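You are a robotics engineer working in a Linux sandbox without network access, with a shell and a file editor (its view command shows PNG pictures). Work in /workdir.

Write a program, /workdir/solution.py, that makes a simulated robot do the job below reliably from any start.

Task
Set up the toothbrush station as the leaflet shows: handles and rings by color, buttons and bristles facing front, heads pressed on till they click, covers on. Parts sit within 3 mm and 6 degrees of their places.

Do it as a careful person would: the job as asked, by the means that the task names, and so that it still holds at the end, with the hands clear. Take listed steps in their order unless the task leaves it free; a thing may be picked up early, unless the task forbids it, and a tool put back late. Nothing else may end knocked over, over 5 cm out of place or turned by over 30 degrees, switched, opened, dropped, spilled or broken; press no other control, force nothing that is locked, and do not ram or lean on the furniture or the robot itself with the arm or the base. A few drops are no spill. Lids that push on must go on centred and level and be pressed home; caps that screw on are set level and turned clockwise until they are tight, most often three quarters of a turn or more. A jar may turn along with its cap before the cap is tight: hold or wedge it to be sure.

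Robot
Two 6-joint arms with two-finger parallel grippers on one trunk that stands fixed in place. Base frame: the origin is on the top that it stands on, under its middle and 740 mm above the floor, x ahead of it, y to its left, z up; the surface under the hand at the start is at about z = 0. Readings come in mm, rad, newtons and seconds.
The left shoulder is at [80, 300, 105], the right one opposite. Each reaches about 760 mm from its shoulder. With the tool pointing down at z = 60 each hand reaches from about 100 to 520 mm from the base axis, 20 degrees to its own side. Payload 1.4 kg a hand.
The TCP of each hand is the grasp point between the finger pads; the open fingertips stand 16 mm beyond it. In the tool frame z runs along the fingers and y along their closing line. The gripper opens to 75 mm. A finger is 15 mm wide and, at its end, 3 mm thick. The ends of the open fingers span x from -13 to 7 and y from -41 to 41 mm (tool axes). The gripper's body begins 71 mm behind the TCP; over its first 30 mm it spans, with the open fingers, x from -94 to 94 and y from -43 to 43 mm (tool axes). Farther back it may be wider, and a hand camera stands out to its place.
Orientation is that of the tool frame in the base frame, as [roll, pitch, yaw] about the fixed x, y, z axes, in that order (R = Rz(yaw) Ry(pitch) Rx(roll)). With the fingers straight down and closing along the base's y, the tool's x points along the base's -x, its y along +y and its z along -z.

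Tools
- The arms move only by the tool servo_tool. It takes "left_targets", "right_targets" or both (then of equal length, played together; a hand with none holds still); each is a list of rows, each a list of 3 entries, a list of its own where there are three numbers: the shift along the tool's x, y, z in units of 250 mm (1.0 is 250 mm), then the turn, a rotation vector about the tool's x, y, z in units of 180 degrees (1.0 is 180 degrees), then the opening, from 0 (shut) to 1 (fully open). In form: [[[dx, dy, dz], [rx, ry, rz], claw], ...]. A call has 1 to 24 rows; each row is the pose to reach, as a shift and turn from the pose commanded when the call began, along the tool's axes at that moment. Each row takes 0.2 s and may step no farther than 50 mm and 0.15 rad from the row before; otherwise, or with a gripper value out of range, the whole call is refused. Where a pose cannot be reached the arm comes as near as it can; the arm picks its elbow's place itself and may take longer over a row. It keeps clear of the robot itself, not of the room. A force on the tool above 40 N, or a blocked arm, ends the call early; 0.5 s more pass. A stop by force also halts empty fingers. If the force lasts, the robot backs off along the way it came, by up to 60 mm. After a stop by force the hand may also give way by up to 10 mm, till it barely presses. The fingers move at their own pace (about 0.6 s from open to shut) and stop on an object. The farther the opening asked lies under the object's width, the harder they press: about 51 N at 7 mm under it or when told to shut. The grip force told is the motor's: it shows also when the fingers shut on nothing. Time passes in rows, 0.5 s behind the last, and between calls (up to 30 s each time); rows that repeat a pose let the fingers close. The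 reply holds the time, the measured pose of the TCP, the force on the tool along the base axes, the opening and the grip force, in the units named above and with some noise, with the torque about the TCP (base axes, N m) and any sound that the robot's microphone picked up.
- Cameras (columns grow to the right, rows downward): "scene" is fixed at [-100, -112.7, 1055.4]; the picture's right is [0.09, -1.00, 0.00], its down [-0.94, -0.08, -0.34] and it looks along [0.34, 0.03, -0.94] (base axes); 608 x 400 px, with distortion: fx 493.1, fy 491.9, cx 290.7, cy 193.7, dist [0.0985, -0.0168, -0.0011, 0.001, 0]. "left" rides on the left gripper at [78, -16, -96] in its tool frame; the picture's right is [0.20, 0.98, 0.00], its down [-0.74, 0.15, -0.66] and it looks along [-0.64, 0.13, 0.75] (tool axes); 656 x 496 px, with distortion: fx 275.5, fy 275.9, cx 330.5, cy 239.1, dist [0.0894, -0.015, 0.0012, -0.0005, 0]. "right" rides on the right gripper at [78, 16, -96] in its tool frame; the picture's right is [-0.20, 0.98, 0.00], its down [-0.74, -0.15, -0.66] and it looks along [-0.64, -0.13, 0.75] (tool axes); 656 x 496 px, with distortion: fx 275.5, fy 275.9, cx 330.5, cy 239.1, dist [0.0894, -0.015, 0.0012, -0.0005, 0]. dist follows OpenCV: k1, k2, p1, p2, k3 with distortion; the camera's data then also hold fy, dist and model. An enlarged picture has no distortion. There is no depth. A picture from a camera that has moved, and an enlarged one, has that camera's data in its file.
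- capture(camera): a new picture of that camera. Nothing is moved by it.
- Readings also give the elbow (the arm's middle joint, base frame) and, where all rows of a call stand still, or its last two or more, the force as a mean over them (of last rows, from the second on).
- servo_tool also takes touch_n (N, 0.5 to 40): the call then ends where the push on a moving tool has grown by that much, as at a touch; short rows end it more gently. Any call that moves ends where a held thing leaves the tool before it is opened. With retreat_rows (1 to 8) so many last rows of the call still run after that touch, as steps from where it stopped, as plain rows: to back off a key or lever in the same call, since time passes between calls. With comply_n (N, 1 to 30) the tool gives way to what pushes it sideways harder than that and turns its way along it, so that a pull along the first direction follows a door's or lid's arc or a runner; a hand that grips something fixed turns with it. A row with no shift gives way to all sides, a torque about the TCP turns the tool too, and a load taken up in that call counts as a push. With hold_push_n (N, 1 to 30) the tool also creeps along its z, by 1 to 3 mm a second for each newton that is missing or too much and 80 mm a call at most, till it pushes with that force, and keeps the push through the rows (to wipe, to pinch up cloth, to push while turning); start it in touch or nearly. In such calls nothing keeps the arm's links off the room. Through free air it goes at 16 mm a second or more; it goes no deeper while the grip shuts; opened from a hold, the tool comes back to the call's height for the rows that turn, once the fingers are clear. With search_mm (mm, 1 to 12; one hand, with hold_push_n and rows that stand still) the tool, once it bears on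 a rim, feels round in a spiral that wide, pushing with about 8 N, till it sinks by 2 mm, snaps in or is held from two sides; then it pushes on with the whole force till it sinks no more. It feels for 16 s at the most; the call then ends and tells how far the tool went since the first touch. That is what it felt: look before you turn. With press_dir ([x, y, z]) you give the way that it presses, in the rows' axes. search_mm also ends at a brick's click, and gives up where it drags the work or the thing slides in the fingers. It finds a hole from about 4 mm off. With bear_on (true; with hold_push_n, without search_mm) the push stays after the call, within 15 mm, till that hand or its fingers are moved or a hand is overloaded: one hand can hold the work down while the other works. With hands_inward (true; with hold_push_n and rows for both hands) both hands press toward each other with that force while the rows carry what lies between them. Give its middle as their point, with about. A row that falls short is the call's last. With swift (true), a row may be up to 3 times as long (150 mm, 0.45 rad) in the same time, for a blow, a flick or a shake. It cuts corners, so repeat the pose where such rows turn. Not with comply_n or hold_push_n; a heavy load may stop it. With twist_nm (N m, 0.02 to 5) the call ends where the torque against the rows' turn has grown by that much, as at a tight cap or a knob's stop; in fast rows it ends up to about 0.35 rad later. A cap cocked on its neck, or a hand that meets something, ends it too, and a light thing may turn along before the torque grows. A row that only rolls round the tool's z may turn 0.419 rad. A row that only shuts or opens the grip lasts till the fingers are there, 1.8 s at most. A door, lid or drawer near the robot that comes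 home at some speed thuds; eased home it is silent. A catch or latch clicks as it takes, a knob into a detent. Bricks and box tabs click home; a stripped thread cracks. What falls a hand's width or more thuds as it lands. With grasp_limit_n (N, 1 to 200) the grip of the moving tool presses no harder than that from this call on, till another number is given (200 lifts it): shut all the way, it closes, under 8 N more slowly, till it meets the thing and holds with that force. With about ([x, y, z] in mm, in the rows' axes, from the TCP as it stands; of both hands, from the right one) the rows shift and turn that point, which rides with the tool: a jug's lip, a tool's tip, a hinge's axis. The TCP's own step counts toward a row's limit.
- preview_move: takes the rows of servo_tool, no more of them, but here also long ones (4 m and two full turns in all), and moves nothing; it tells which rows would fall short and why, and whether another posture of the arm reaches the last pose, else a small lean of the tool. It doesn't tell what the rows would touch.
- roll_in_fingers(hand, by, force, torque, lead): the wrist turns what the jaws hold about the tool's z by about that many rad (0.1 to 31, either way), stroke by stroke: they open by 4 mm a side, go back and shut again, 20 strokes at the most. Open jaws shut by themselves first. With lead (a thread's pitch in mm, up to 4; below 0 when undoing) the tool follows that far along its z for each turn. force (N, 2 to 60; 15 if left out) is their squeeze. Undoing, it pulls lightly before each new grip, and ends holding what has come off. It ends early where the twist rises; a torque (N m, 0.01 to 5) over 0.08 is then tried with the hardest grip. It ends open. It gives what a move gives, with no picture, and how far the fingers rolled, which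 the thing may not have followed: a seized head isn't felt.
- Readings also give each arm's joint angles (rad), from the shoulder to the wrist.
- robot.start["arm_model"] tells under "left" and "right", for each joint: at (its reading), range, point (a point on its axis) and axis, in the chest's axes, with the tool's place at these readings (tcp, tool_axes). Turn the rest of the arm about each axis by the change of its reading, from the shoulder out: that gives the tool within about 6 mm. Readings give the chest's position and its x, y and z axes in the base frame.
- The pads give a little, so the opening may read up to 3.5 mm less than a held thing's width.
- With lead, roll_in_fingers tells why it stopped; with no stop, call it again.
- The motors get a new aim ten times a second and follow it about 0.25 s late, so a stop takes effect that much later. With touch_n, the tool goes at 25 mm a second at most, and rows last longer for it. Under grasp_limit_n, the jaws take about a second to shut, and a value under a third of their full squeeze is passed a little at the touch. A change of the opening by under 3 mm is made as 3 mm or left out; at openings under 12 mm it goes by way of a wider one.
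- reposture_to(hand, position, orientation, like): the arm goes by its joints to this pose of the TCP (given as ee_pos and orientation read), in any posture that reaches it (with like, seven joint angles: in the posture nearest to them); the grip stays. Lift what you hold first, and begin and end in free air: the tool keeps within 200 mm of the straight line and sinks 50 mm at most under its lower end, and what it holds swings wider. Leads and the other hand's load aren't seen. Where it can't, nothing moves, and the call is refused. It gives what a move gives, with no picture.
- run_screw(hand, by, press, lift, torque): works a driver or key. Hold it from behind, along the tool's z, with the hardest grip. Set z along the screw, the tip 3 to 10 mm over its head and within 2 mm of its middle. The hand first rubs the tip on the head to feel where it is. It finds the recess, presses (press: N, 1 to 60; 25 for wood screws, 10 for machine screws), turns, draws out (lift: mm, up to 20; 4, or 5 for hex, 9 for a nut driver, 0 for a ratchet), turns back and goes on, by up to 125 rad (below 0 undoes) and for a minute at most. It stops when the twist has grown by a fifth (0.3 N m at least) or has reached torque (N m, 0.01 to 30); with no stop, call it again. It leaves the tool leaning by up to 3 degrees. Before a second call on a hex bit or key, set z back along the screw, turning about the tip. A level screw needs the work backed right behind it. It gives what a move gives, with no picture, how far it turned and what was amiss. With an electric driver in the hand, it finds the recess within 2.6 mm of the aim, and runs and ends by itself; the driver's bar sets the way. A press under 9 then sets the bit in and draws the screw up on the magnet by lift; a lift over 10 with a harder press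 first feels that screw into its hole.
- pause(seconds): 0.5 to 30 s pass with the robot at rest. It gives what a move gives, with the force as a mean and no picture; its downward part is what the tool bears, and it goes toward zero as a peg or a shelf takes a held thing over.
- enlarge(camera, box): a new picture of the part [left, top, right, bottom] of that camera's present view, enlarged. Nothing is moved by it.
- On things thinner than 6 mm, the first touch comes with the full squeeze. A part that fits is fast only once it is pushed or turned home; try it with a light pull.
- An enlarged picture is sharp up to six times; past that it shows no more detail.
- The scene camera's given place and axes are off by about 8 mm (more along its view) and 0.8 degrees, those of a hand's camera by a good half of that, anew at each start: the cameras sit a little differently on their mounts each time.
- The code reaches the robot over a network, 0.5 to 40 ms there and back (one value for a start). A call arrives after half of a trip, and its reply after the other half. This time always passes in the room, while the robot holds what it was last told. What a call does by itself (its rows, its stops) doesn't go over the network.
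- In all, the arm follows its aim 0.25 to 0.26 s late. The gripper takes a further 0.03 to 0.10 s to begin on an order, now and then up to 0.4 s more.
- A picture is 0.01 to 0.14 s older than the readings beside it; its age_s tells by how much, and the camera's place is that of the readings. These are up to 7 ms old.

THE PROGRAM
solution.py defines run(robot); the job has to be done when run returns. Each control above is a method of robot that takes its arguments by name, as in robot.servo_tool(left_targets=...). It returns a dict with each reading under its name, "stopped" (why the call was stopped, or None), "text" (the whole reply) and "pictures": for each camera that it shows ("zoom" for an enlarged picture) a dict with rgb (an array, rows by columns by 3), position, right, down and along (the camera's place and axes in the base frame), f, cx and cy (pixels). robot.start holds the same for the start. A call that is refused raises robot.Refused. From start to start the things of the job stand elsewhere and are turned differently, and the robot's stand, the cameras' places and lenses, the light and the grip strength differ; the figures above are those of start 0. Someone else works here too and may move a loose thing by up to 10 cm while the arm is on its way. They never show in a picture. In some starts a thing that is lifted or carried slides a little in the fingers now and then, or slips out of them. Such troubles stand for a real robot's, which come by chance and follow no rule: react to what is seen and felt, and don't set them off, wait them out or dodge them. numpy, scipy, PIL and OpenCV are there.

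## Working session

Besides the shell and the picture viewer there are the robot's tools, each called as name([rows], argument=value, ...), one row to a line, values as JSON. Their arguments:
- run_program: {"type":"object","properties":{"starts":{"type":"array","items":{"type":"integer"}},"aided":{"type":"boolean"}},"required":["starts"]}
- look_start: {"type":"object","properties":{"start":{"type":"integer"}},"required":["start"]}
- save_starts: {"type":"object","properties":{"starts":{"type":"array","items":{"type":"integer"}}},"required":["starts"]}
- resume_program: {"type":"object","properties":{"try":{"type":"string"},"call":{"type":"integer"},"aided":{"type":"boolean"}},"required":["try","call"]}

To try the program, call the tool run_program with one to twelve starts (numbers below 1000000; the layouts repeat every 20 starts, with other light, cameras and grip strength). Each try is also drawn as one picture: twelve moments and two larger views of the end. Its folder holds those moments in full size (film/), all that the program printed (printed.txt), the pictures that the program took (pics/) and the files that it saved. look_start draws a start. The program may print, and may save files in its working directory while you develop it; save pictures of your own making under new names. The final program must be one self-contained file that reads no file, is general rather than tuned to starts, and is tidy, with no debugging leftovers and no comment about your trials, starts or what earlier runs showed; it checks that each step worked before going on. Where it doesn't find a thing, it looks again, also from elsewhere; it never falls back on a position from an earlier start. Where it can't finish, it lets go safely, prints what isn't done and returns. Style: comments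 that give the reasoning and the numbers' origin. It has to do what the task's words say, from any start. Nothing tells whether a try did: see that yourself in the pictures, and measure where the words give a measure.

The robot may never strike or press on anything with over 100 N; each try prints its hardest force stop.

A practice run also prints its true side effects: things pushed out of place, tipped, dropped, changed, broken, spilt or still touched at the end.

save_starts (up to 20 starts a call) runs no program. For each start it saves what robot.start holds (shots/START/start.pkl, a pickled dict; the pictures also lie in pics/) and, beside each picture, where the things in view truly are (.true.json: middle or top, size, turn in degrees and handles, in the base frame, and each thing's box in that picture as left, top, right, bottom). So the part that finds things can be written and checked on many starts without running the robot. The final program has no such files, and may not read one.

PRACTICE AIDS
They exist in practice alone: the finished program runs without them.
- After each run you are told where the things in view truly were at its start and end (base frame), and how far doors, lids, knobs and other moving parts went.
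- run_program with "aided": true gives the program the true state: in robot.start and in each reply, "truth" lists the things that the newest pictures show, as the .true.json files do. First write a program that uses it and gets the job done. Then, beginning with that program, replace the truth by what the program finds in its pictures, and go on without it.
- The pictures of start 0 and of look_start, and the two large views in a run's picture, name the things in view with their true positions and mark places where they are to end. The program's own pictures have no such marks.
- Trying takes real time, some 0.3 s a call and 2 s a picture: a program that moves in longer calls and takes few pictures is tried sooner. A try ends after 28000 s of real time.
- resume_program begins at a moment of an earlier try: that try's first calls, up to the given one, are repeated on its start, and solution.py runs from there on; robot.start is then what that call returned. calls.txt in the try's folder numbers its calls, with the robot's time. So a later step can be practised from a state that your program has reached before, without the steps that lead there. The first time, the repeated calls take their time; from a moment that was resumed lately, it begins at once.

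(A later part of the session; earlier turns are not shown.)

```bash
cd /workdir; cat src/g_find.py; cat src/g_bench.py
```

```text
# ----------------------------------------------------------------------------------------------
# Finding parts
# ----------------------------------------------------------------------------------------------
def extent(pieces, where, margin=0.0):
    corners = np.vstack([piece.corners for piece in pieces])
    low, high = corners.min(0) - margin, corners.max(0) + margin
    return carry(where, cube((low + high) / 2, (high - low) / 2))


def narrowing(doubt):
    """The reaches of a fit's rounds for a thing that may be doubt mm off."""
    return [reach for reach in (12, 9, 6, 4) if reach <= 1.3 * doubt] + [2.5, 1.5, 0.8, 0.6]


def blob_middle(part, where):
    return carry(where, np.mean(part.blob.heights) * UP + part.blob.ahead * FRONT)


def find_front(picture, part, where, others, freedom):
    """A fit can lay a part's outline well and yet miss the marks on its front. The part is then tried in
    all turns, each time with a new freedom(thing). Returns the best pose."""
    def rating(seen):
        marks = picture.support(seen, others, [part.mark])[0]
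        return marks + picture.support(seen, others)[0], marks, seen.pose

    best = rating(Thing(part.pieces, where))
    # 12 degrees are under 3 mm at the marks, which the first reach spans.
    for turn in sorted(range(-180, 180, 12), key=abs):
        if best[1] > 0.82:
            break
        seen = Thing(part.pieces, where @ upright((0, 0, 0), turn))
        if (seen.pose[:3, :3] @ FRONT) @ unit((picture.eye - where[:3, 3]) * [1, 1, 0]) > 0.25:
            spin = Freedom(seen, 0.01, (0.01, 0.01, 8), axes=where[:3, :3])
            fit([(picture, seen)], [freedom(seen), spin], (2.5, 1.5, 1.5, 0.8, 0.6), others)
            rival = rating(seen)
            best = rival if rival[0] > best[0] + 0.1 and rival[1] > 0.55 else best
    return best[2]


def identify(picture, part, poses, known):
    """Fits a part from each of the poses in turn. Returns the best support and pose."""
    def freedom(thing):
        return Freedom(thing, (8, 8, 3), (1.5, 1.5, 15), blob_middle(part, thing.pose))

    def rating(where):
        share, count = picture.support(Thing(part.pieces, where), known, sheen=False)
        return share * (count > 35 and lean_of(where) < 8)

    share, where = 0.0, poses[0]
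    for i, guess in enumerate(poses):
        seen = Thing(part.pieces, guess)
        fit([(picture, seen)], [freedom(seen)], narrowing(part.blob.diameter / 2.6), known)
        share, where = max((share, where), (rating(seen.pose), seen.pose), key=first)
        if share > 0.9 or (i > 1 and share < 0.25):
            break
    if part.mark and share > 0.4:
        where = find_front(picture, part, where, known, freedom)
        share = rating(where)
    return share, upright(where[:3, 3], yaw_of(where))


def apart(a, b):
    """The level distance between two points."""
    return np.linalg.norm((a - b)[:2])


def look_round(bench, arm, middle, but=()):
    """Takes a wide picture and lays it on the known things round a point.

    That corrects the arm in this posture, and brings the tray and the loose parts in view up to date."""
    picture, known = arm.look(), [thing for thing in bench.things if thing not in but]
    near = [thing for thing in known if thing is not arm.load and apart(thing.pose[:3, 3], middle) < 220
            and picture.support(thing, known)[1] > 25]
    loose = [part for part in bench.parts if part in known and not part.seated and part is not arm.load]
    own = {part: Freedom(part, (2, 2, 1), (0.5, 0.5, 2)) for part in loose if part in near}
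    shared = [Freedom([picture] + picture.hand + [arm.load] * (arm.load is not None), 7, 0.7, middle)]
    # Only the station tells whether it is the tray or the camera that isn't where it was thought to be.
    if bench.tray.pose is not None and bench.station in near:
        on_tray = [part for part in loose if bench.on_tray(part.pose[:3, 3]) and part.pose[2, 3] < 10]
        shared.append(Freedom([bench.tray] + on_tray, (3, 3, 0.5), (0.01, 0.01, 0.7), middle))
    fit([(picture, thing) for thing in near], shared + list(own.values()), (11, 8, 5, 3, 2, 1), known)
    sure = [thing for thing in near if picture.support(thing, known)[0] > 0.6]
    log('  round',len(sure),'of',len(near),shared[0].moved[:3],np.degrees(shared[0].moved[3:]),shared[-1].moved[:3],round(max([np.linalg.norm(f.moved[:3]) for p,f in own.items() if p in sure],default=0),1),picture.n)
    for freedom in [own[part] for part in own if part not in sure] + ([] if sure else shared):
        freedom.move(-freedom.moved)
    arm.correct(picture)
    return picture


def scan(bench, arm, wanted, around, reach, standard=0.62, picture=None):
    """Looks for parts from where the arm stands: patches of their paint in a wide picture, each then
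    checked in an enlarged one. Returns the parts that weren't found."""
    picture, missing, tried = picture or look_round(bench, arm, around, wanted), list(wanted), set()
    for part in wanted:
        known = [thing for thing in bench.things if thing not in missing]
        others = [thing for thing in known if isinstance(thing, Part)]

        def vacant(point):
            return all(apart(other.pose[:3, 3], point) > 15 for other in others)

        def unexplained(poses):
            middle = blob_middle(part, poses[0])
            return ((type(part), part.paint, *middle) not in tried and vacant(middle)
                    and not picture.hidden(middle[None], others)[0])

        for poses in itertools.islice(filter(unexplained, part.guesses(picture, around, reach)), 4):
            tried.add((type(part), part.paint, *blob_middle(part, poses[0])))
            close = arm.look(extent(part.pieces, poses[0], 14))
            share, where = identify(close, part, poses, known)
            log('  scan',part.name,poses[0][:2,3],round(share,2),where is not None and (where[:3,3],round(yaw_of(where))),close.n)
            if share > standard and vacant(where[:3, 3]):
                part.pose, part.lost = where, False
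                missing.remove(part)
                break
    return missing


def search(bench, part, standard):
    """Finds a part anew: from over the place where it was last seen, then from round about."""
    last = part.pose[:3, 3] * [1, 1, 0] if part.pose is not None else bench.home_of(part)
    arm = bench.nearer(last)
    bench.make_way(arm)
    ahead = unit(last - arm.chain.base)
    for forth, aside, turn in ((25, 0, 0), (25, -70, -25), (25, 70, 25), (110, 0, 0), (-60, 0, 35), (25, 0, -60),
                               (25, 0, 60)):
        point = last + forth * ahead + aside * np.cross(UP, ahead) + 20 * UP
        if bench.view(arm, point, 110 + part.height / 2, bench.radial(arm, point) + turn, 18):
            if not scan(bench, arm, [part], last, 170, standard):
                return
    raise Lost("the %s can't be found" % part.name)


def examine(bench, arm, part, doubt):
    """Refines the pose of a part that is within doubt mm of where it is thought to be, or that has slid
    down in the fingers. Returns its support."""
    def freedom(thing):
        return in_fingers(arm, thing, doubt) if held else Freedom(thing, (doubt, doubt, 2), (0.8, 0.8, 1.5 * doubt))

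    def rating(where):
        return picture.support(Thing(part.pieces, where), others)[0]

    held, others = arm.load is part, [thing for thing in bench.things if thing is not part]
    drops = [-drop * UP for drop in np.arange(0, min(31, part.height - part.tips[1]) if held else 1, 5)]
    picture = arm.look(np.vstack([extent(part.pieces, shifted(part.pose, drop), doubt + 2) for drop in drops]))
    share, where = 0.0, part.pose
    # A fit can settle on the wrong edges, so a poor one is begun again from elsewhere.
    starts = [(drop, doubt) for drop in drops] + [(rise * UP, 0) for rise in (0, 2, -2)]
    for shift, reach in starts + [(0.8 * doubt * heading(azimuth), doubt) for azimuth in range(0, 360, 60)]:
        seen = Thing(part.pieces, shifted(part.pose, shift))
        fit([(picture, seen)], [freedom(seen)], narrowing(reach), others)
        share, where = max((share, where), (rating(seen.pose), seen.pose), key=first)
        if share > 0.85:
            break
    # Between shut fingers the marks lie in the dark.
    if part.mark and share > 0.4 and not held:
        where = find_front(picture, part, where, others, freedom)
        share = rating(where)
    log('  examine',part.name,where[:3,3],round(yaw_of(where),1),round(lean_of(where),1),'moved',where[:3,3]-part.pose[:3,3],np.degrees(rotvec(where[:3,:3]@part.pose[:3,:3].T)),round(share,2),shift.any(),picture.n)
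    if share > 0.45:
        part.pose = where
        if held:
            arm.hold = inverse(arm.tool) @ part.pose
    return share


def in_fingers(arm, thing, doubt):
    """How a held thing can move: hardly along the closing line, and it turns most easily round that."""
    return Freedom(thing, (doubt, 0.3 + doubt / 5, doubt), (doubt / 2, doubt, doubt / 2),
                   arm.tool[:3, 3], arm.tool[:3, :3])


def check_neighbours(bench, arm, part):
    """Finds again the loose parts near a part that are no longer where they were."""
    picture, gone = look_round(bench, arm, part.pose[:3, 3]), []
    for other in bench.parts:
        if other is part or other.seated or other.pose is None or gap(other.pose, part.pose)[0] > 200:
            continue
        middle, half = blob_middle(other, other.pose), other.blob.diameter / 2
        points = np.vstack([cube(middle, half + 3), middle])
        rest = [thing for thing in bench.parts if thing is not other and thing.pose is not None]
        if picture.shows(picture.project(points), 10).all() and not picture.hidden(points, rest).any():
            # Allowing for the arm's errors, some of its paint has to show within 10 mm.
            probes = middle + np.array(list(itertools.product((-10, -5, 0, 5, 10), repeat=3)))
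            if np.nanmean(picture.painted(picture.project(probes), other.paint)) < 0.03:
                gone.append(other)
    if gone:
        log('  gone',[other.name for other in gone],picture.n)
        for other in scan(bench, arm, gone, part.pose[:3, 3], 200, picture=picture):
            other.lost = True


# ----------------------------------------------------------------------------------------------
# The bench: both arms, what is known of the things, and the moves that all steps share
# ----------------------------------------------------------------------------------------------
PARKS = {"left": hand_pose([280, 320, 230], 0, 20), "right": hand_pose([270, -370, 190], -20, 15)}
SUNDRIES_GROUND = np.array([285.0, -470.0, 0.0])  # the right half of the table, within the right arm's reach


class Bench:
    def __init__(self, robot):
        self.left, self.right = self.arms = [Arm(robot, side) for side in ("left", "right")]
        self.sightings, self.station_moves = [], 0
        self.station, self.tray = Thing(STATION, None), Thing(TRAY, None)
        self.handles = [Handle(colour, self.station) for colour in COLOURS]
        self.rings = [Ring(handle) for handle in self.handles]
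        self.heads = [Head(handle) for handle in self.handles]
        self.covers = [Cover(head) for head in self.heads]
        insert = Insert(self.station)
        self.sundries = [insert, Tumbler(insert), Paste(insert), Floss(insert)]
        self.steps = [self.handles, self.rings, self.heads, self.covers] + [[part] for part in self.sundries]
        self.parts = sum(self.steps, [])  # in the leaflet's order
        # Zones stand in for things until they have been found, and for the leaflet's easel.
        self.zones = {
            "trunk": Thing([Piece(lathe((0, 100), (45, 100), count=12)), Piece(lathe((0, 50), (900, 50), count=12))],
                           np.eye(4)),
            "leaflet": zone((400, 600), (-750, -140), 300, 0.58),
            "leaflet's end": zone((445, 600), (-140, -100), 300, 0.58),
            "brushes": zone((330, 430), (-20, 420), 146),
            "sundries": zone((190, 370), (-660, -290), 92),
            "station": zone((120, 440), (-350, 400), 72),
        }

    @property
    def things(self):
        """What has been found."""
        return [thing for thing in [self.station, self.tray] + self.parts if thing.pose is not None]

    def stack(self, part):
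        """The seated parts of the brush to which a part belongs, or of the insert."""
        def root(member):
            return member if member.carrier is self.station else root(member.carrier)
        return [other for other in self.parts if other.seated and other is not part and root(other) is root(part)]

    def touching(self, part):
        """A part and the things that the fingers come too near for a clearance check when they seat it."""
        return [part] + ([part.carrier] if part in self.sundries else self.stack(part))

    def other(self, arm):
        return self.right if arm is self.left else self.left

    def nearer(self, point):
        """The arm that serves a place: the row of brushes parts their grounds."""
        return self.right if point[1] < carry(self.station.pose, ROW_MIDDLE)[1] - 20 else self.left

    def on_tray(self, point):
        x, y, _ = carry(inverse(self.tray.pose), point)
        return abs(x) < 123 and -211 < y < 35

    def home_of(self, part):
        """The middle of the ground on which to begin looking for a part that hasn't been seen yet."""
        return SUNDRIES_GROUND if part in self.sundries else carry(self.tray.pose, [0, -100, 0])

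    def make_way(self, arm):
        """Parks the other arm if it is on this arm's ground."""
        other = self.other(arm)
        if self.nearer(other.tool[:3, 3] - 30 * heading(-90 if arm is self.right else 90)) is arm:
            self.park(other)

    def space(self, arm, ignoring=(), extra=(), alone=False):
        """The arm's surroundings, the other arm among them unless that is yet to make way."""
        other = self.other(arm)
        things = self.things + list(self.zones.values()) + list(extra)
        things.append(Thing([Piece(lathe((0, 100), (140, 100), count=12))], pose(other.chain.base)))
        if not alone:
            tool, joints, _ = other.links(other.q)
            things += fingers_at(tool, other.opening) + [Thing(PALM + [CAMERAS[other.side]], tool)]
            things.append(Thing([beam(joints[i], joints[i + 1], 42) for i in range(1, 5)], np.eye(4)))
        load = None if arm.load is None or arm.load in ignoring else Thing(arm.load.pieces, arm.hold)
        return Space(arm, [thing for thing in things if thing not in [arm.load, *ignoring]], load)

    def travel(self, arm, goal, opening=None, yielding=False):
        """Takes the hand to a pose on a clear way. The other arm yields if it is in that way."""
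        def way(least):
            space = self.space(arm)
            return space.route(q, arm.opening) if space.clearance(q, arm.opening) > least else None

        arm.correction = np.eye(4)
        q, mark = self.space(arm).comfortable(goal)
        if mark < -1:
            raise Trouble("the %s arm can't reach %s" % (arm.side, goal[:3, 3].round()))
        # The fingers travel at the narrower of their two openings.
        if opening is not None and opening < arm.opening - 3:
            arm.grip(opening)
        # A goal is planned to be clear, but for the millimetres by which the things have been measured anew.
        least = max(-6, min(5, self.space(arm, alone=True).clearance(q, arm.opening) - 1))
        route = way(least)
        if route is None and not yielding:
            self.park(self.other(arm), yielding=True)
            route = way(least)
        if route is None:
            raise Trouble("the %s arm finds no clear way" % arm.side)
        stopped = arm.run_through(route)
        if stopped:
            raise Trouble("the %s arm was stopped on its way: %s" % (arm.side, stopped))
        if opening is not None and opening > arm.opening + 3:
            arm.grip(opening)

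    def park(self, arm, yielding=False):
        if gap(arm.tool, PARKS[arm.side])[0] > 20:
            self.travel(arm, PARKS[arm.side], yielding=yielding)

    def radial(self, arm, point):
        offset = point - arm.chain.base
        return np.degrees(np.arctan2(offset[1], offset[0]))

    def view(self, arm, point, distance, azimuth=None, tilt=20):
        """Points the open hand at a point from about that distance and attitude; False if it can't."""
        azimuth = self.radial(arm, point) if azimuth is None else azimuth
        space, options = self.space(arm), []
        for turn, lean, more in itertools.product((0, -15, 15, -35, 35, -65, 65), (0, 8, -8, 16, -16, 25, -25),
                                                  (0, -25, 30, 70, -50)):
            T = hand_pose(point, azimuth + turn, tilt + lean) @ pose([10, 0, -distance - more])
            options.append((abs(turn) / 50 + abs(lean) / 25 + abs(more) / 60 + 2 * space.shouldered(T, point), [T]))
        choice = space.best(options, 75, least=12)
        if choice:
            self.travel(arm, choice.poses[0], 75)
        return choice is not None

    # ------------------------------------------------------------------------------------------
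    def sight_station(self, arm, picture):
        """Looks for the station in a picture and adds it to the calibration. True if it was there."""
        where = find_station(picture, [Thing(part.pieces, inverse(self.station.pose) @ part.pose)
                                       for part in self.handles + self.sundries if part.seated])
        if where is None:
            return False
        if self.station.pose is not None:
            # Before it is calibrated an arm may misplace the station by 25 mm, later by a third of that.
            tolerance = 10 if sum(seen[0] is arm for seen in self.sightings) >= 4 else 25
            ends = [SOCKETS["blue"], SOCKETS["orange"]]
            if np.linalg.norm((carry(where, ends) - carry(self.station.pose, ends))[:, :2], axis=1).max() > tolerance:
                self.station_moves += 1
        self.sightings.append((arm, arm.q, inverse(picture.pose) @ where, self.station_moves))
        where = fit_offsets(self.arms, self.sightings)[0]
        for part in self.parts:
            if part.seated:
                part.pose = where @ inverse(self.station.pose) @ part.pose
        self.station.pose = where
        return True

    def calibrate(self, arm, attitudes):
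        """Views the station with these (distance, azimuth from the shoulder's, tilt) in turn."""
        seen = 0
        for distance, turn, tilt in attitudes:
            middle = carry(self.station.pose, ROW_MIDDLE)
            if self.view(arm, middle, distance, self.radial(arm, middle) + turn, tilt):
                seen += self.sight_station(arm, arm.look())
        return seen

    def wake(self, arm, places):
        """Raises the hand, finds its camera's mount and colour cast, and looks for the station."""
        start = arm.tool
        inward = unit((arm.chain.base - start[:3, 3]) * [1, 1, 0])
        # The left fingers start beside the handles, so up comes first; the right ones, near the leaflet.
        arm.move(hand_pose(start[:3, 3] + 75 * UP + (30 if arm is self.right else 0) * inward, 0, 18), step=20)
        pictures = [Picture(arm.robot.start["pictures"][arm.side], None)]
        for place in places:
            if self.view(arm, np.array([*place, BAR_TOP]), 170, tilt=15):
                pictures.append(arm.look())
                fit_mount(arm, pictures)
                pictures[-1].pose = arm.tool @ arm.mount
                where = find_station(pictures[-1])
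                if where is not None:
                    cast = cast_of(pictures[-1], where)
                    arm.white = arm.white if cast is None else cast
                    return self.sight_station(arm, pictures[-1])
        return False

    def locate_station(self, arm):
        """Finds the station anew, starting where it was last seen."""
        middle = carry(self.station.pose, ROW_MIDDLE)
        for shift, turn in (((0, 0), 0), ((0, 0), 30), ((0, -80), -25), ((70, 30), 0), ((-70, 30), 0)):
            point = middle + [*shift, 0]
            if self.view(arm, point, 150, self.radial(arm, point) + turn) and self.sight_station(arm, arm.look()):
                return
        raise Trouble("the station can't be found")
```

```bash
cd /workdir; cat src/i_moves.py
```

```text
# ----------------------------------------------------------------------------------------------
# Taking a part
# ----------------------------------------------------------------------------------------------
SPARE = 10.0  # mm by which the fingers open wider than the part, at the least


def best_turn(space, part, where, grip, rise, facing, spare=SPARE):
    """The best way to have a grip on a part at a pose, or at one that looks the same, and rise mm over it."""
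    options = []
    for alike in part.alike(where):
        T = alike @ grip.pose
        azimuth = attitude_of(T)[0]
        off = abs(wrap(azimuth - facing))
        if off < 125:
            failures = sum(gap(T, failed)[0] < 25 and abs(wrap(azimuth - attitude_of(failed)[0])) < 25
                           for failed in space.arm.shunned)
            cost = off / 120 + failures + space.blindness(shifted(T, 14 * UP), carry(T, FINGERTIP))
            options.append((cost, [T, shifted(T, rise * UP)], alike))
    return space.best(options, grip.width + spare)


def fitting_grips(bench, part):
    """The grips with which the left hand can seat a part, each with its best choice of the seat's turn."""
    space, facing = bench.space(bench.left, bench.touching(part), alone=True), yaw_of(bench.station.pose) + 90
    choices = [(grip, best_turn(space, part, part.place, grip, part.entries[0] + 20, facing, part.spare))
               for grip in part.grips() if grip.cost < 1.2]
    return [(grip, choice) for grip, choice in choices if choice]


def plan(bench, part, where, grips):
    """The best of the fitting grips for a part that stands at a pose: (mark, grip, pose, place), or None."""
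    space, facing = bench.space(bench.left, [part], alone=True), bench.radial(bench.left, where[:3, 3])
    best = None
    for grip, there in sorted(grips, key=lambda entry: entry[0].cost - entry[1].mark):
        if best is None or 2 + there.mark - grip.cost > best[0]:
            here = best_turn(space, part, where, grip, part.lift(grip), facing)
            if here and (best is None or here.mark + there.mark - grip.cost > best[0]):
                best = here.mark + there.mark - grip.cost, grip, here.note, there.note
    return best


def grasp(bench, arm, part, grip, standard):
    """Comes down on a part, looking twice on the way in case it has been moved, and shuts the fingers."""
    def over(height):
        return shifted(upright(part.pose[:3, 3], yaw_of(part.pose)) @ grip.pose, height * UP)

    arm.shunned.append(over(0))
    bench.travel(arm, over(part.lift(grip)), grip.width + SPARE)
    check_neighbours(bench, arm, part)
    if examine(bench, arm, part, 7) < standard - 0.1:
        raise Lost("the %s isn't where it was" % part.name)
    # The fingers open as wide as the neighbours let them.
    space, top = bench.space(arm, bench.touching(part) if engaged(part) else [part]), arm.tool
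    opening = next((grip.width + spare for spare, least in ((18, 6), (14, 4), (SPARE, 1))
                    if space.best([(0, [over(0), over(20)])], grip.width + spare, least)), None)
    if opening is None:
        raise Trouble("the %s can't be reached from this side" % part.name)
    arm.move(over(part.lift(grip) - 5), step=12, opening=opening)
    arm.settle(over(part.lift(grip) - 5), within=1.5, tries=2)
    # Slowly, for the soft wrist joints trail the others, which bends a fast stroke sideways.
    if arm.move(over(14), step=4) or examine(bench, arm, part, 3) < standard:
        arm.move(top, step=18)
        raise Lost("the %s isn't where it was" % part.name)
    arm.move(over(0), step=5)
    arm.settle(over(0), within=0.9, tries=2)
    arm.grip(0, grasp_limit_n=part.squeeze)
    log('  gripped',round(arm.opening,1),over(0)[:3,3]-arm.tool[:3,3],attitude_of(arm.tool),opening)
    # The pads give by up to 3.5 mm.
    if not -4 < arm.opening - grip.width < 2:
        arm.grip(opening)
        arm.move(top, step=18)
        raise Lost("the fingers missed the %s" % part.name)
    arm.shunned.pop()
    # The fingers centre it between them.
    arm.load, arm.hold = part, inverse(arm.tool) @ part.pose
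    arm.hold[1, 3] = inverse(grip.pose)[1, 3]


def take(bench, arm, part, grip, standard):
    grasp(bench, arm, part, grip, standard)
    clear = part.pose[2, 3] + 42
    # If it slides in the fingers as it is lifted, the hand has to go on by as much.
    for _ in range(3):
        if part.pose[2, 3] < clear - 7:
            arm.move(shifted(arm.tool, (clear - part.pose[2, 3]) * UP), step=9)
            examine(bench, arm, part, 3)


def let_go(arm, spare):
    """Opens the fingers by so many mm and draws them away."""
    arm.relax()
    arm.grip(arm.opening + 1 + spare)
    # Out of the insert's pockets the way is straight up.
    first, back = shifted(arm.tool, 12 * UP), unit(UP - arm.tool[:3, 2])
    arm.move(first, shifted(first, 45 * back), step=9)


def set_down(bench, arm, where):
    """Stands the held part at a pose."""
    part = arm.load
    bench.travel(arm, shifted(where @ inverse(arm.hold), 45 * UP))
    look_round(bench, arm, where[:3, 3])
    examine(bench, arm, part, 3)
    goal = where @ inverse(arm.hold)
    arm.move(shifted(goal, 5 * UP), step=12)
    arm.settle(shifted(goal, 4 * UP), arm.hold[:3, 3], 1.5, 1)
    # The arm's heights are 2 mm uncertain; that much too deep presses with 1 N.
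    arm.nudge(shifted(goal, -2.5 * UP), arm.hold[:3, 3], learn=False)
    let_go(arm, 14)
    part.pose = upright([*part.pose[:2, 3], where[2, 3]], yaw_of(part.pose))


def free_places(bench, arm, part, behind):
    """Poses at which a part could stand for a while, the handiest for this arm and the left one first.

    They lie in front of the row of brushes or beside it; behind lets them be on its far side too."""
    others = bench.space(bench.left, [part], alone=True)
    points = skin(part.pieces, 9)
    row = carry(bench.station.pose, ROW_MIDDLE)[1]
    spots = [np.array([x, y, 0.0]) for x in range(215, 520, 22) for y in row + 22 * np.arange(-6 * behind, 19)]
    # 280 mm from its shoulder an arm has the most ways to grip.
    spots.sort(key=lambda spot: sum((np.linalg.norm(spot - each.chain.base) - 280) ** 2 for each in (arm, bench.left))
               + (spot[0] - 320) ** 2)
    for spot in spots:
        if max(np.linalg.norm(spot - each.chain.base) for each in (arm, bench.left)) > 560:
            continue
        for yaw in range(0, part.period, 30):
            where = upright(spot + bench.on_tray(spot) * TRAY_FLOOR * UP, yaw)
            # The sundries' tray begins some 260 mm behind the row of brushes.
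            if carry(where, points)[:, 1].min() > row - 200 and others.gap_to(carry(where, points)) > 12:
                yield where


def pickings(bench, arm, part, where):
    """The ways in which an arm can take a part that stands at a pose, the best first: (mark, grip, pose)."""
    space, facing = bench.space(arm, [part], alone=True), bench.radial(arm, where[:3, 3])
    picks = [(grip, best_turn(space, part, where, grip, part.lift(grip), facing)) for grip in part.grips()]
    return sorted(((here.mark - grip.cost, grip, here.note) for grip, here in picks if here), key=lambda way: -way[0])


def restage(bench, arm, part, onward, behind, standard):
    """Has an arm stand a part on a free place from which there is a way onward. False if it can't.

    onward gives for a pose a tuple that begins with a mark, or nothing."""
    picks, ways = pickings(bench, arm, part, part.pose), []
    if not picks:
        return False
    if arm is bench.right:
        bench.park(bench.left)
    space = bench.space(arm, [part], alone=arm is bench.left)
    for where in free_places(bench, arm, part, behind):
        facing = bench.radial(arm, where[:3, 3])
        puts = ((pick, best_turn(space, part, where, pick[1], 45, facing)) for pick in picks)
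        pick, there = next((put for put in puts if put[1]), (None, None))
        further = there and onward(where)
        if further:
            ways.append((pick[0] + there.mark + further[0], *pick[1:], there.note))
            if len(ways) == 12:
                break
    if ways:
        _, grip, part.pose, where = max(ways, key=lambda way: way[0])
        log('  restage',arm.side,part.name,round(_,1),attitude_of(grip.pose),where[:3,3],yaw_of(where))
        bench.make_way(arm)
        take(bench, arm, part, grip, standard)
        set_down(bench, arm, where)
    return bool(ways)


def fetch(bench, part, standard):
    """Gets a part into the left hand, with a grip that can seat it."""
    grips = fitting_grips(bench, part)
    if not grips:
        raise Trouble("the place of the %s is out of reach" % part.name)

    def to_seat(where):
        return plan(bench, part, where, grips)

    def to_left(where):
        return next(iter(pickings(bench, bench.left, part, where)), None)

    def to_right(where):
        return next(iter(pickings(bench, bench.right, part, where)), None)

    # Heads are all alike, and so are covers: the one that is easiest to take will do.
    twins = [other for other in bench.parts if type(other) is type(part) and other.paint == part.paint
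             and not other.seated and not other.lost]
    twin = max(twins, key=lambda other: (plan(bench, other, other.pose, grips) or [-9 - (other is not part)])[0])
    part.pose, twin.pose = twin.pose, part.pose
    hops = ((bench.left, to_seat, False), (bench.right, to_seat, False), (bench.right, to_left, False),
            (bench.right, to_right, True))
    for hop in range(4):
        chosen = to_seat(part.pose)
        if chosen:
            break
        if hop == 3 or not any(restage(bench, arm, part, *way, standard) for arm, *way in hops):
            raise Lost("the %s can't be gripped where it stands" % part.name)
    _, grip, part.pose, place = chosen
    log('  plan',round(chosen[0],2),attitude_of(grip.pose),attitude_of(place@grip.pose))
    part.seat = inverse(part.carrier.pose) @ place
    bench.make_way(bench.left)
    take(bench, bench.left, part, grip, standard)


# ----------------------------------------------------------------------------------------------
# Seating a part. The left hand holds it, and the right one lends its camera.
# ----------------------------------------------------------------------------------------------
def underlay(bench, part):
    """What shows where a part's place is."""
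    return bench.stack(part) or [bench.station]


def post(bench, part, working):
    """Takes the right camera to where it sees a part's way onto its place aslant to the left hand's
    pose working. False if there is no such spot."""
    arm = bench.right
    points = carry(part.place, np.outer([part.entries[-1] - 12, part.entries[0] + 15], UP))
    middle = points.mean(0)
    way = np.vstack([cube(point, np.array([16, 16, 8])) for point in np.linspace(*points, 4)])
    hand = fingers_at(working, 45) + [Thing(PALM + [CAMERAS["left"]], working)]
    blockers = [other for other in bench.parts if other.seated and other not in bench.stack(part)]
    facing = attitude_of(working)[0]

    def serves(T):
        lens = copy.copy(arm.lens)
        lens.pose, lens.hand = T @ arm.mount, fingers_at(T, 75) + [Thing(PALM, T)]
        sight = middle - lens.eye
        aslant = abs(wrap(np.degrees(np.arctan2(sight[1], sight[0])) - facing, 180))
        return (aslant > 28 and np.linalg.norm(sight) < 380 and lens.shows(lens.project(points), 40).all()
                and all(gap(T, failed)[0] > 50 for failed in arm.shunned)
                and not lens.hidden(way, []).any() and not lens.hidden(cube(middle, np.array([6, 6, 12])), blockers).any())

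    def options(*choices):
        for aslant, rise, distance, turn, tilt in itertools.product(*choices, (20, 32, 44, 56)):
            azimuth = facing + 180 + aslant
            eye = middle + distance * (np.sin(np.radians(rise)) * UP - np.cos(np.radians(rise)) * heading(azimuth))
            T = hand_pose(eye, azimuth + turn, tilt) @ pose(-arm.mount[:3, 3])
            if abs(wrap(azimuth + turn - bench.radial(arm, T[:3, 3]))) < 120 and serves(T):
                yield abs(abs(aslant) - 45) / 40 + abs(distance - 260) / 200 + abs(rise - 22) / 50 + abs(turn) / 250, [T]

    arm.correction = np.eye(4)
    space = bench.space(arm, extra=hand + [Thing(PALM, shifted(working, 45 * UP))])
    if serves(arm.tool) and space.clearance(arm.q, 75) > 15:
        return True
    usual = (45, -45, 35, -35, 55, -55), (4, 13, 22, 32), (220, 260, 300, 340), (0, -25, 25)
    cramped = (35, -35, 50, -50, 65, -65, 80, -80), (0, 9, 18, 30, 45), (190, 230, 280, 340), (0, -25, 25, -45, 45)
    for _ in range(3):
        choice = space.best(options(*usual), 75, least=15) or space.best(options(*cramped), 75, least=12)
        log('  post',choice and (round(choice.mark,2),choice.poses[0][:3,3],attitude_of(choice.poses[0])))
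        if not choice:
            break
        with contextlib.suppress(Trouble):
            bench.travel(arm, choice.poses[0], 75)
            return True
        arm.shunned.append(choice.poses[0])
    bench.park(arm)
    return False


def watch(bench, part, working):
    """Posts the right camera, if it can be, and lays its picture on what lies under a part's place.
    False if that isn't where it was."""
    arm, under = bench.right, underlay(bench, part)
    if not post(bench, part, working):
        return True
    middle = carry(part.place, part.entries[-1] * UP)
    look_round(bench, arm, middle)
    picture = arm.look(np.vstack([cube(middle - 20 * UP, 45), carry(part.place, part.view(0))]))
    fit([(picture, thing) for thing in under], [Freedom([picture] + picture.hand, 4, 0.4, middle)], narrowing(5),
        bench.things)
    arm.posted = max(picture.support(thing, bench.things)[0] for thing in under) > 0.45
    log('  watch',picture.eye-(arm.tool@arm.mount)[:3,3],round(max(picture.support(thing, bench.things)[0] for thing in under),2),picture.n)
    if arm.posted:
        arm.correct(picture)
    else:
        arm.shunned.append(arm.tool)
    return arm.posted


def measure(bench, part, points, doubt, loose):
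    """Finds a part and what lies under it in enlarged pictures of the points, and corrects the arms by that.

    Each arm may be doubt mm off, and the part loose mm. Returns the part's best support, and the least
    that it or its underlay has in any picture."""
    left, right = bench.arms
    arms = [left, right] if right.posted else [left]
    pictures = [arm.look(points) for arm in arms]
    stack, under, middle = bench.stack(part), underlay(bench, part), points.mean(0)
    groups = [[picture] + picture.hand + [part] * (arm.load is part) for arm, picture in zip(arms, pictures)]
    if right.posted:
        pictures[1].hand += pictures[0].hand
    movers = sum(groups, stack + [part])
    begun, trials = [mover.pose for mover in movers], []

    def restore(poses):
        for mover, where in zip(movers, poses):
            mover.pose = where

    def pooled(picture, things):
        shares, counts = np.array([picture.support(thing, bench.things) for thing in things]).T
        return shares @ counts / counts.sum() if counts.sum() >= 20 else np.nan

    # A fit that has settled on wrong edges is begun again with a wider search, and at last without the right camera.
    for doubt, loose, used in ((doubt, loose, 2), (9, loose, 2), (4, 9, 2), (doubt, loose, 1), (9, loose, 1)):
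        restore(begun)
        freedoms = [in_fingers(left, part, loose) if left.load is part else Freedom(part, loose, loose)]
        freedoms += [Freedom(group, doubt, 0.4, middle) for group in groups]
        if stack:
            # A handle has 2 degrees of play in its socket.
            freedoms.append(Freedom(stack, 0.3, (1, 1, 2), stack[0].pose[:3, 3]))
        fit([(picture, thing) for picture in pictures[:used] for thing in [part] + under], freedoms,
            narrowing(max(doubt, loose)), bench.things)
        shares = np.array([[pooled(picture, things) for picture in pictures[:used]] for things in ([part], under)])
        seen, worst = np.nan_to_num(shares).max(1), np.nan_to_num(shares, nan=1).min()
        trials.append((min(worst, seen.min()) * (1 if used == 2 else 0.7), seen[0], used, [mover.pose for mover in movers]))
        off = inverse(part.place) @ part.pose  # LOG
        log('  measure',off[:3,3],np.degrees(rotvec(off[:3,:3])),'moved',*[f.moved[:3].round(1) for f in freedoms],np.round(shares,2).tolist(),pictures[0].n)
        if trials[-1][0] > 0.55:
            break
    worst, seen, used, poses = max(trials, key=first)
    restore(poses if seen > 0.4 else begun)
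    if left.load is part:
        left.hold = left.mount @ inverse(pictures[0].pose) @ part.pose
    for arm, picture in zip(arms, pictures):
        arm.correct(picture)
    if used < len(arms) and worst > 0.45:
        right.posted = False
        right.shunned.append(right.tool)
    return seen, worst


def offset(part):
    """How far a part's foot is beside its place and over it."""
    foot = carry(inverse(part.place), part.pose[:3, 3])
    return np.linalg.norm(foot[:2]), foot[2]


def astray(part, aim):
    """The farthest that a corner of a part's foot is beside where it belongs, shifted by aim."""
    error, foot = inverse(shifted(part.place, aim)) @ part.pose, part.pieces[0].corners
    foot = np.zeros((1, 3)) if part.round else foot[foot[:, 2] == 0]
    return np.linalg.norm((carry(error, foot) - foot)[:, :2], axis=1).max()


def engaged(part):
    """Whether a part is on or in its place, if not yet home."""
    beside, over = offset(part)
    return beside < 8 and -8 < over < part.entries[0] + 1.5


def hand_for(arm, height):
    """The hand's pose that has its part so high over its place."""
    return arm.load.place @ pose(height * UP) @ inverse(arm.hold)


def draw_off(arm):
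    """Lifts the held part straight up, clear of its place."""
    arm.move(shifted(arm.tool, max(arm.load.entries[0] + 18 - offset(arm.load)[1], 0) * UP), step=8)


def bring(bench, part):
    """Carries the held part over its place."""
    arm = bench.left
    for _ in range(3):
        if watch(bench, part, hand_for(arm, 0)):
            bench.travel(arm, hand_for(arm, part.entries[0] + 18))
            look_round(bench, arm, part.place[:3, 3])
            examine(bench, arm, part, 3)
            place = carry(part.place, part.view(part.entries[0] - 10))
            if measure(bench, part, np.vstack([place, extent(part.pieces, part.pose, 4)]), 3, 2)[1] > 0.45:
                return
            arm.move(shifted(arm.tool, 25 * UP))
        bench.locate_station(bench.right)
    raise Trouble("the place of the %s can't be made out" % part.name)


def thread(bench, part, entry):
    """Centres the held part 3 mm over an entry and lowers it past that. False if it keeps catching."""
    arm, points = bench.left, carry(part.place, part.view(entry))
    inward = unit((arm.chain.base - part.place[:3, 3]) * [1, 1, 0])
    # Pressed on a rim, the soft arm skids away from its shoulder: a miss on the near side mends itself.
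    # The later aims cover what the measurement may be off.
    for near, aside in ((0.5, 0), (1.3, 0), (0.5, 1.2), (0.5, -1.2), (2.6, 0), (-1.2, 0)):
        aim = near * inward + aside * np.cross(UP, inward)
        for _ in range(4):
            arm.settle(shifted(hand_for(arm, entry + 3), aim), arm.hold[:3, 3])
            if measure(bench, part, points, 1.5, 0.7)[1] < 0.4:
                return False
            if astray(part, aim) < (part.slack if entry == part.entries[-1] else 1.8) and offset(part)[1] < entry + 6:
                break
        # Caught on a rim, it is slid on to the middle and drops in as it passes. 6 mm of lead press with 3 N.
        for _ in range(2):
            arm.nudge(shifted(hand_for(arm, entry - 6), aim), arm.hold[:3, 3], learn=False)
            log('  thread',entry,near,aside,np.round(offset(part),1),arm.force)
            if offset(part)[1] < entry - 3:
                return True
            measure(bench, part, points, 1.5, 1)
            if astray(part, aim) > 2.5:
                break
    return False


def push_home(bench, part):
    """Lowers the threaded part and presses it, harder each time that it stops short of a snap."""
    arm, forces = bench.left, list(part.pushes)
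    arm.snapped = False
    if not part.snaps:
        arm.move(hand_for(arm, 1), step=5, force=np.zeros(3))
    while forces and not arm.snapped:
        height = offset(part)[1]
        arm.press(hand_for(arm, max(height - 3, -1)), forces[0], arm.hold[:3, 3])
        log('  press',forces[0],carry(inverse(part.place),part.pose[:3,3]),arm.force,round(arm.opening,1),arm.snapped)
        if not 2 < offset(part)[1] < height - 2:
            forces.pop(0)
    arm.relax()


def askew(bench, part):
    return 0.0 if part.round else wrap(yaw_of(part.pose) - yaw_of(bench.station.pose), part.period)


def is_home(part):
    """The task's 3 mm, less what the measurement may be off."""
    beside, over = offset(part)
    return beside < 2.3 and over < 1.8 and lean_of(inverse(part.place) @ part.pose) < part.level


def square_up(bench, part):
    """Turns the seated part, still held, till it faces the way the station does."""
    arm = bench.left
    for _ in range(3):
        log('  askew',round(askew(bench, part),1))
        if abs(askew(bench, part)) < 1.5:
            return
        turn = pose(part.pose[:3, 3]) @ upright((0, 0, 0), -askew(bench, part)) @ pose(-part.pose[:3, 3])
        arm.move(turn @ arm.tool, step=4, force=-2 * UP, point=arm.hold[:3, 3])
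        measure(bench, part, whole(part), 1.5, 1)


def whole(part):
    return np.vstack([extent(part.pieces, part.pose, 8), carry(part.place, part.view(0))])


def seat(bench, part):
    """Fits the held part on its place and lets it go."""
    arm = bench.left
    for attempt in range(3):
        if not engaged(part):
            bring(bench, part)
        if all(thread(bench, part, entry) for entry in part.entries
               if offset(part)[1] > entry - 3 or (attempt and entry == part.entries[-1] and not part.snaps)):
            push_home(bench, part)
            measure(bench, part, whole(part), 1.5, 2)
            if arm.snapped or is_home(part):
                square_up(bench, part)
                let_go(arm, part.spare)
                return
        else:
            draw_off(arm)
    draw_off(arm)
    raise Trouble("the %s doesn't go onto its place" % part.name)


def regrip(bench, part, standard):
    """Takes hold again of a part that is on its place but not right."""
    grips = fitting_grips(bench, part)
    if not grips:
        raise Trouble("the place of the %s is out of reach" % part.name)
    grip, there = max(grips, key=lambda entry: entry[1].mark - entry[0].cost)
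    part.seat = inverse(part.carrier.pose) @ there.note
    part.pose = min(part.alike(part.pose), key=lambda where: gap(where, part.place)[1])
    watch(bench, part, part.pose @ grip.pose)
    grasp(bench, bench.left, part, grip, standard)


def shows_on_place(bench, part):
    """Measures a part that has been let go on its place: from where the left hand is, and if need be
    from the sides. False if it isn't there."""
    if measure(bench, part, whole(part), 2, 2)[0] > 0.5:
        return True
    arm, middle = bench.left, carry(part.place, part.height / 2 * UP)
    for turn in (0, -30, 30):
        part.pose = part.place
        if turn and bench.view(arm, middle, 60, yaw_of(bench.station.pose) + 90 + turn, 40):
            look_round(bench, arm, middle)
        if measure(bench, part, whole(part), 4, 4)[0] > 0.5:
            return True
    return False


def check(bench, part):
    """Looks whether a part that has been let go sits right."""
    if not shows_on_place(bench, part):
        raise Lost("the %s has left its place" % part.name)
    if not is_home(part) or abs(askew(bench, part)) > 4:
        raise Trouble("the %s doesn't sit right" % part.name)
    part.seated = True
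```

```bash
cd /workdir; cat src/j_job.py; cat src/d_arm.py
```

```text
# ----------------------------------------------------------------------------------------------
# The job
# ----------------------------------------------------------------------------------------------
def put_aside(bench, arm):
    """Leaves whatever an arm holds on its place if it is that far, else on a free one."""
    part = arm.load
    if part is None:
        return
    if engaged(part):
        return let_go(arm, part.spare)
    grip, space = Grip(0, inverse(arm.hold), arm.opening), bench.space(arm, [part])
    for where in free_places(bench, arm, part, arm is bench.right):
        there = best_turn(space, part, where, grip, 45, bench.radial(arm, where[:3, 3]))
        if there:
            return set_down(bench, arm, there.note)
    raise Trouble("there is no free place for the %s" % part.name)


def fit_part(bench, part):
    """Gets a part onto its place, whatever has to be done over again. Returns why it failed, or None."""
    why = None
    for attempt in range(4):
        # A part that is hard to make out in this light gets by with less support the next time.
        standard = 0.62 if attempt < 2 else 0.52
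        try:
            for arm in bench.arms:
                put_aside(bench, arm)
            if attempt:
                bench.park(bench.right)
            if part.lost:
                search(bench, part, standard)
            (regrip if engaged(part) else fetch)(bench, part, standard)
            seat(bench, part)
            check(bench, part)
            return None
        except Trouble as trouble:
            part.lost, why = part.lost or isinstance(trouble, Lost), str(trouble)
            log('  TROUBLE',why,getattr(bench.left.robot,'n',0))
    return why


def do_step(bench, parts):
    """Does one step of the leaflet. A part that fails gets another turn after the others, which may
    have been in its way."""
    for _ in range(3):
        reasons = [fit_part(bench, part) for part in parts if not part.seated]
    if any(reasons):
        raise Trouble("; ".join(filter(None, reasons)))


def inspect(bench):
    """Looks over the finished station from its front, and marks what has since left its place."""
    arm, front = bench.left, yaw_of(bench.station.pose) + 90
    bench.park(bench.right)
    for parts, height in ((bench.covers, 170), (bench.sundries, 45)):
        middle = np.mean([part.place[:3, 3] for part in parts], axis=0) * [1, 1, 0] + height * UP
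        if bench.view(arm, middle, 110, front, 40):
            look_round(bench, arm, middle)
            for part in parts:
                part.lost = not shows_on_place(bench, part)
                # From one side only, the measurement itself is up to 2 mm off.
                part.seated = not part.lost and max(offset(part)) < 4.5
                log('  inspect',part.name,np.round(offset(part),1),round(askew(bench,part),1),part.seated)


def clear_away(bench):
    """Leaves both hands empty and well away from the station."""
    for arm in bench.arms:
        try:
            put_aside(bench, arm)
            bench.park(arm)
        except (Trouble, arm.robot.Refused) as trouble:
            print("Couldn't clear the %s hand: %s." % (arm.side, trouble))


def run(robot):
    bench = Bench(robot)
    try:
        set_up(bench)
        for _ in range(2):
            for parts in bench.steps:
                do_step(bench, parts)
            inspect(bench)
            if all(part.seated for part in bench.parts):
                break
    except (Trouble, robot.Refused) as trouble:
        print("Stopped: %s." % trouble)
    clear_away(bench)
    undone = [part.name for part in bench.parts if not part.seated]
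    print("Not done: %s." % ", ".join(undone) if undone else "The station is set up.")


# ----------------------------------------------------------------------------------------------
# Moving an arm and looking with its camera
# ----------------------------------------------------------------------------------------------
def camera_pose(shot):
    axes = np.array([shot["right"], shot["down"], shot["along"]]).T
    return pose(shot["position"], Rotation.from_matrix(axes).as_matrix())


class Arm:
    """One arm, driven by poses of where its tool truly is.

    Four things part a command from the true pose. Friction: a joint stops once its command leads
    it by less than a dead band, so each joint is commanded that much ahead. Play: a link that
    gravity doesn't load trails its motor. Encoder offsets: they are measured with the hand's
    camera and added to the readings. What is left, up to 12 mm, changes with the posture: a
    correction for it is found from the things in view, and holds till the arm travels on.
    """
    # Dead bands (rad) backward and forward: command minus reading at the end of slow ramps.
    DEAD_BAND = np.array([[-11, -27, -19, -24, -20, -17], [11, 20, 17, 19, 21, 15]]) / 1000
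    # A joint breaks loose in steps of 2 to 8 mrad, so it is left alone within half of one.
    LEAST_STEP = np.array([1.3, 1.8, 2.0, 3.0, 3.5, 5.0]) / 1000
    # The scatter (rad) of the places at which the joints stick again.
    SCATTER = np.array([2.5, 2, 2, 2.5, 2.5, 4]) / 1000
    # In a fine move, 1 mm sideways counts as much as 2.5 mm of height or 2 degrees.
    WEIGHTS = np.array([1, 1, 0.4, 29, 29, 29])
    # Half the play (rad), seen by the camera when a motor turns back.
    PLAY = np.array([3.3, 0, 0, 0, 1.5, 0]) / 1000
    # N m per rad: torque over lead, measured by pressing the fingers on the station.
    STIFFNESS = np.array([80.0, 80, 80, 10, 10, 10])
    correction = np.eye(4)
    posted = False  # whether its camera watches the other hand's work
    lead = np.zeros(6)  # the part of the joints' commands that exerts a force
    snapped = False  # whether a snap has been heard
    load = hold = None  # the part in the fingers, and its pose in the tool's frame

    def __init__(self, robot, side):
        self.robot, self.side = robot, side
        self.chain = Chain(robot.start["arm_model"][side], np.array(robot.start["chest position"]))
        self.band = self.DEAD_BAND.copy()
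        self.offsets = np.zeros(6)
        self.shunned = []  # poses at which a grasp has failed
        self.claw = 1.0
        self.white = np.ones(3)
        self.q = self.chain.home
        self.read(robot.start)
        self.command = self.reading
        self.lens = Picture(robot.start["pictures"][side], None)
        self.given_mount = inverse(self.chain.forward(self.motors)) @ camera_pose(robot.start["pictures"][side])
        self.mount = self.finger_mount = self.given_mount

    def read(self, reply):
        self.reply = reply
        self.reading = pose(reply[self.side + "_ee_pos"],
                            Rotation.from_euler("xyz", reply[self.side + "_orientation"]).as_matrix())
        # The joints read in steps of 1.5 mrad; the tool's position, good to 0.1 mm, refines them.
        q = np.array(reply[self.side + "_joint angles"])[Chain.MOVING]
        T, points, axes = self.chain.links(q)
        J = np.cross(axes, T[:3, 3] - points).T
        self.motors = q + J.T @ np.linalg.solve(J @ J.T + 200 ** 2 * np.eye(3), self.reading[:3, 3] - T[:3, 3])
        self.q = np.clip(self.q, self.motors - self.PLAY, self.motors + self.PLAY)
        self.opening = reply[self.side + "_opening"]
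        self.force = np.array(reply[self.side + "_wrist_force"])

    def links(self, q):
        """The tool's true pose at these motor angles, and a point and the axis of each joint."""
        tool, points, axes = self.chain.links(q + self.offsets)
        return self.correction @ tool, carry(self.correction, points), axes

    @property
    def tool(self):
        return self.links(self.q)[0]

    def joints_for(self, T, near=None):
        """The motor angles that truly put the tool at T, and their margin to the joints' ends."""
        q, margin = self.chain.solve(inverse(self.correction) @ T, None if near is None else near + self.offsets)
        q = q - self.offsets
        if margin > -1:
            margin = min((q - self.chain.limits[:, 0]).min(), (self.chain.limits[:, 1] - q).min())
        return q, margin

    def send(self, commands, **options):
        """Plays commanded poses as the rows of one call."""
        back = inverse(self.command)
        rows = [[list((back @ T)[:3, 3] / 250), list(rotvec((back @ T)[:3, :3]) / np.pi), self.claw]
                for T in commands]
        reply = self.robot.servo_tool(**{self.side + "_targets": rows}, **options)
        self.read(reply)
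        self.posted = False
        self.snapped |= "heard: snap" in reply["text"]
        # After a stop the robot takes the measured pose as its command.
        self.command = self.reading if reply["stopped"] else commands[-1]
        if "out of reach" in reply["text"]:
            # A row that falls short leaves the command at some pose on the way: set it anew.
            self.command = self.reading
            with contextlib.suppress(self.robot.Refused):
                self.read(self.robot.reposture_to(hand=self.side, position=reply[self.side + "_ee_pos"],
                                                  orientation=reply[self.side + "_orientation"],
                                                  like=reply[self.side + "_joint angles"]))
            return "out of reach"
        if self.load is not None:
            self.load.pose = self.tool @ self.hold
            if self.opening < self.load.least_width / 2:
                part, self.load = self.load, None
                raise Lost("the %s slipped out of the fingers" % part.name)
        return reply["stopped"]

    def drive(self, aims, hold=1, **options):
        """Commands a list of joint angles as they are. Returns why it stopped, or None."""
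        commands, self.lead = [], np.zeros(6)
        for aim in aims:
            goal = self.chain.forward(np.clip(aim, self.chain.limits[:, 0] + 0.004, self.chain.limits[:, 1] - 0.004))
            before = commands[-1] if commands else self.command
            distance, angle = gap(before, goal)
            parts = int(max(distance / 48, angle / 0.145)) + 1
            commands += [blend(before, goal, (i + 1) / parts) for i in range(parts)]
        commands += commands[-1:] * hold
        for i in range(0, len(commands), 24):
            stopped = self.send(commands[i:i + 24], **options)
            if stopped:
                return stopped
        return None

    @property
    def aim(self):
        return self.chain.solve(self.command, self.q)[0]

    def follow(self, path, force=None, point=FINGERTIP, **options):
        """Runs through a list of joint angles, each joint commanded ahead by its dead band.

        By the end, a point of the tool exerts the force (N, base axes). Without one the arm is in
        free air, and the dead bands, which change with posture and load, are learnt on the way."""
        aim, last, way, run, aims = self.aim - self.lead, self.q, np.zeros(6), np.zeros(6), []
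        lead = np.zeros(6) if force is None else self.lead_for(path[-1], force, point)
        for q, pushing in zip(path, np.linspace(self.lead, lead, len(path) + 1)[1:]):
            moving = (np.abs(q - last) > self.LEAST_STEP) | ((q - last) * way > 0)
            run = np.where(moving, np.where((q - last) * way > 0, run, 0) + q - last, run)
            way = np.sign(run)
            aim = np.where(moving, q + np.where(way > 0, self.band[1], self.band[0]), aim)
            last = np.where(moving, q, last)
            aims.append(aim + pushing)
        stopped = self.drive(aims, **options)
        if not stopped:
            self.lead = lead
            self.q = np.where(np.abs(run) > 0.015, self.motors - way * self.PLAY, self.q)
            if force is None:
                self.learn(way, last)
        return stopped

    def learn(self, way, wanted):
        """Corrects the dead bands of the joints that went one way (+1, -1) toward wanted angles."""
        for side, used in enumerate((way < 0, way > 0)):
            learnt = self.band[side] + 0.55 * np.clip(wanted - self.q, -0.012, 0.012)
            learnt = np.clip(learnt, self.DEAD_BAND[side] - 0.025, self.DEAD_BAND[side] + 0.025)
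            self.band[side] = np.where(used, learnt, self.band[side])

    def lead_for(self, q, force, point):
        """How far the joints' commands have to lead for a point of the tool to exert a force."""
        tool, points, axes = self.links(q)
        return np.cross(axes, carry(tool, point) - points) @ force / 1000 / self.STIFFNESS

    def move(self, *goals, step=35.0, opening=None, **options):
        """Straight lines through the goals, step mm a row. Returns why it stopped, or None."""
        if opening is not None:
            self.claw = float(np.clip(opening / 75, 0, 1))
        path, before, q = [], self.tool, self.q
        for goal in goals:
            distance, angle = gap(before, goal)
            rows = int(max(distance / step, angle / min(0.12, step / 150))) + 1
            for i in range(rows):
                q, margin = self.joints_for(blend(before, goal, (i + 1) / rows), q)
                if margin < -0.05:
                    raise Trouble("the %s arm can't reach %s" % (self.side, goal[:3, 3].round()))
                path.append(q)
            before = goal
        return self.follow(path, **options)

    def run_through(self, waypoints, pace=0.11):
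        """Straight lines in joint space, pace rad a row and slower at the end."""
        path = []
        for a, b in zip(waypoints, waypoints[1:]):
            path += list(np.linspace(a, b, int(np.abs(b - a).max() / pace) + 2)[1:])
        before = path[-2] if len(path) > 1 else waypoints[0]
        return self.follow(path[:-1] + [before + share * (path[-1] - before) for share in (0.6, 0.9, 1.0)])

    def miss(self, goal, point):
        """The weighted shift of a point (tool frame) and turn that would take the tool to the goal."""
        tool = self.tool
        return np.r_[carry(goal, point) - carry(tool, point), rotvec(goal[:3, :3] @ tool[:3, :3].T)] * self.WEIGHTS

    def nudge(self, goal, point=(0, 0, 0), learn=True):
        """A fine move of a few mm.

        Each joint that is stirred adds its scatter, so only the set of joints with the least expected
        error moves. The commands end in the middle of the dead bands, where nothing creeps."""
        tool, points, axes = self.links(self.q)
        J = (np.hstack([np.cross(axes, carry(tool, point) - points), axes]) * self.WEIGHTS).T
        miss = self.miss(goal, point)
        steps = [np.linalg.lstsq(J * used, miss, rcond=1e-6)[0] * used
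                 for used in map(np.array, itertools.product((0, 1), repeat=6))]
        step = min(steps[1:], key=lambda x: ((miss - J @ x) ** 2).sum() + ((J * self.SCATTER * (x != 0)) ** 2).sum())
        start, rest = np.where(step == 0, self.motors, self.q), self.band.mean(0)
        lead = np.select([step < 0, step > 0], self.band, rest)
        shares = np.linspace(0, 1, int(np.linalg.norm(miss[:3] / self.WEIGHTS[:3]) / 4) + 2)[1:]
        self.drive([start + share * step + lead for share in [*shares, 1, 1]] + [start + step + rest], hold=0)
        if learn:
            self.learn(np.sign(step), start + step)

    def settle(self, goal, point=(0, 0, 0), within=0.65, tries=3):
        """Moves till the readings put a point of the tool within so many mm of its goal."""
        if np.linalg.norm(carry(goal, point) - carry(self.tool, point)) > 8 or gap(goal, self.tool)[1] > 0.05:
            self.move(goal, step=8)
        for _ in range(tries):
            if np.linalg.norm(self.miss(goal, point)) > within:
                self.nudge(goal, point)

    def press(self, goal, force, point):
        """Pushes straight down with a point of the tool, as if that stood at the goal.

        A command that simply lay below the point would bend the soft wrist and make the hand skid."""
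        q = self.joints_for(goal, self.q)[0]
        lead = self.lead_for(q, -force * UP, point)
        rows = int(np.abs(lead - self.lead).max() / 0.04) + 2
        self.drive([q + self.band.mean(0) + pushing for pushing in np.linspace(self.lead, lead, rows + 1)[1:]])
        self.lead = lead

    def relax(self):
        """Stops pushing, without moving."""
        self.drive([self.motors + self.band.mean(0)])

    def grip(self, opening, **options):
        """Moves only the fingers."""
        self.claw = float(np.clip(opening / 75, 0, 1))
        if opening:
            self.load = None
        self.send([self.command], **options)

    def look(self, around=None):
        """A picture from the hand's camera, enlarged to just show the points if there are any."""
        tool = self.tool
        if around is None:
            shot = self.robot.capture(camera=self.side)["pictures"][self.side]
        else:
            size = self.lens.size
            pixels = np.clip(self.lens.pixels(carry(inverse(tool @ self.mount), around)), 0, size)
            low, high = pixels.min(0), pixels.max(0)
            half = size / 2 * np.clip(((high - low) / size).max(), 1 / 6, 1)
            middle = np.clip((low + high) / 2, half, size - half)
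            box = [int(v) for v in np.r_[middle - half, middle + half]]
            shot = self.robot.enlarge(camera=self.side, box=box)["pictures"]["zoom"]
        return Picture(shot, tool @ self.mount, fingers_at(tool, self.opening), self.white)

    def correct(self, picture):
        """Takes over where a fit has put the picture that it has just taken."""
        self.correction = picture.pose @ inverse(self.tool @ self.mount) @ self.correction
        if self.load is not None:
            self.load.pose = self.tool @ self.hold
```

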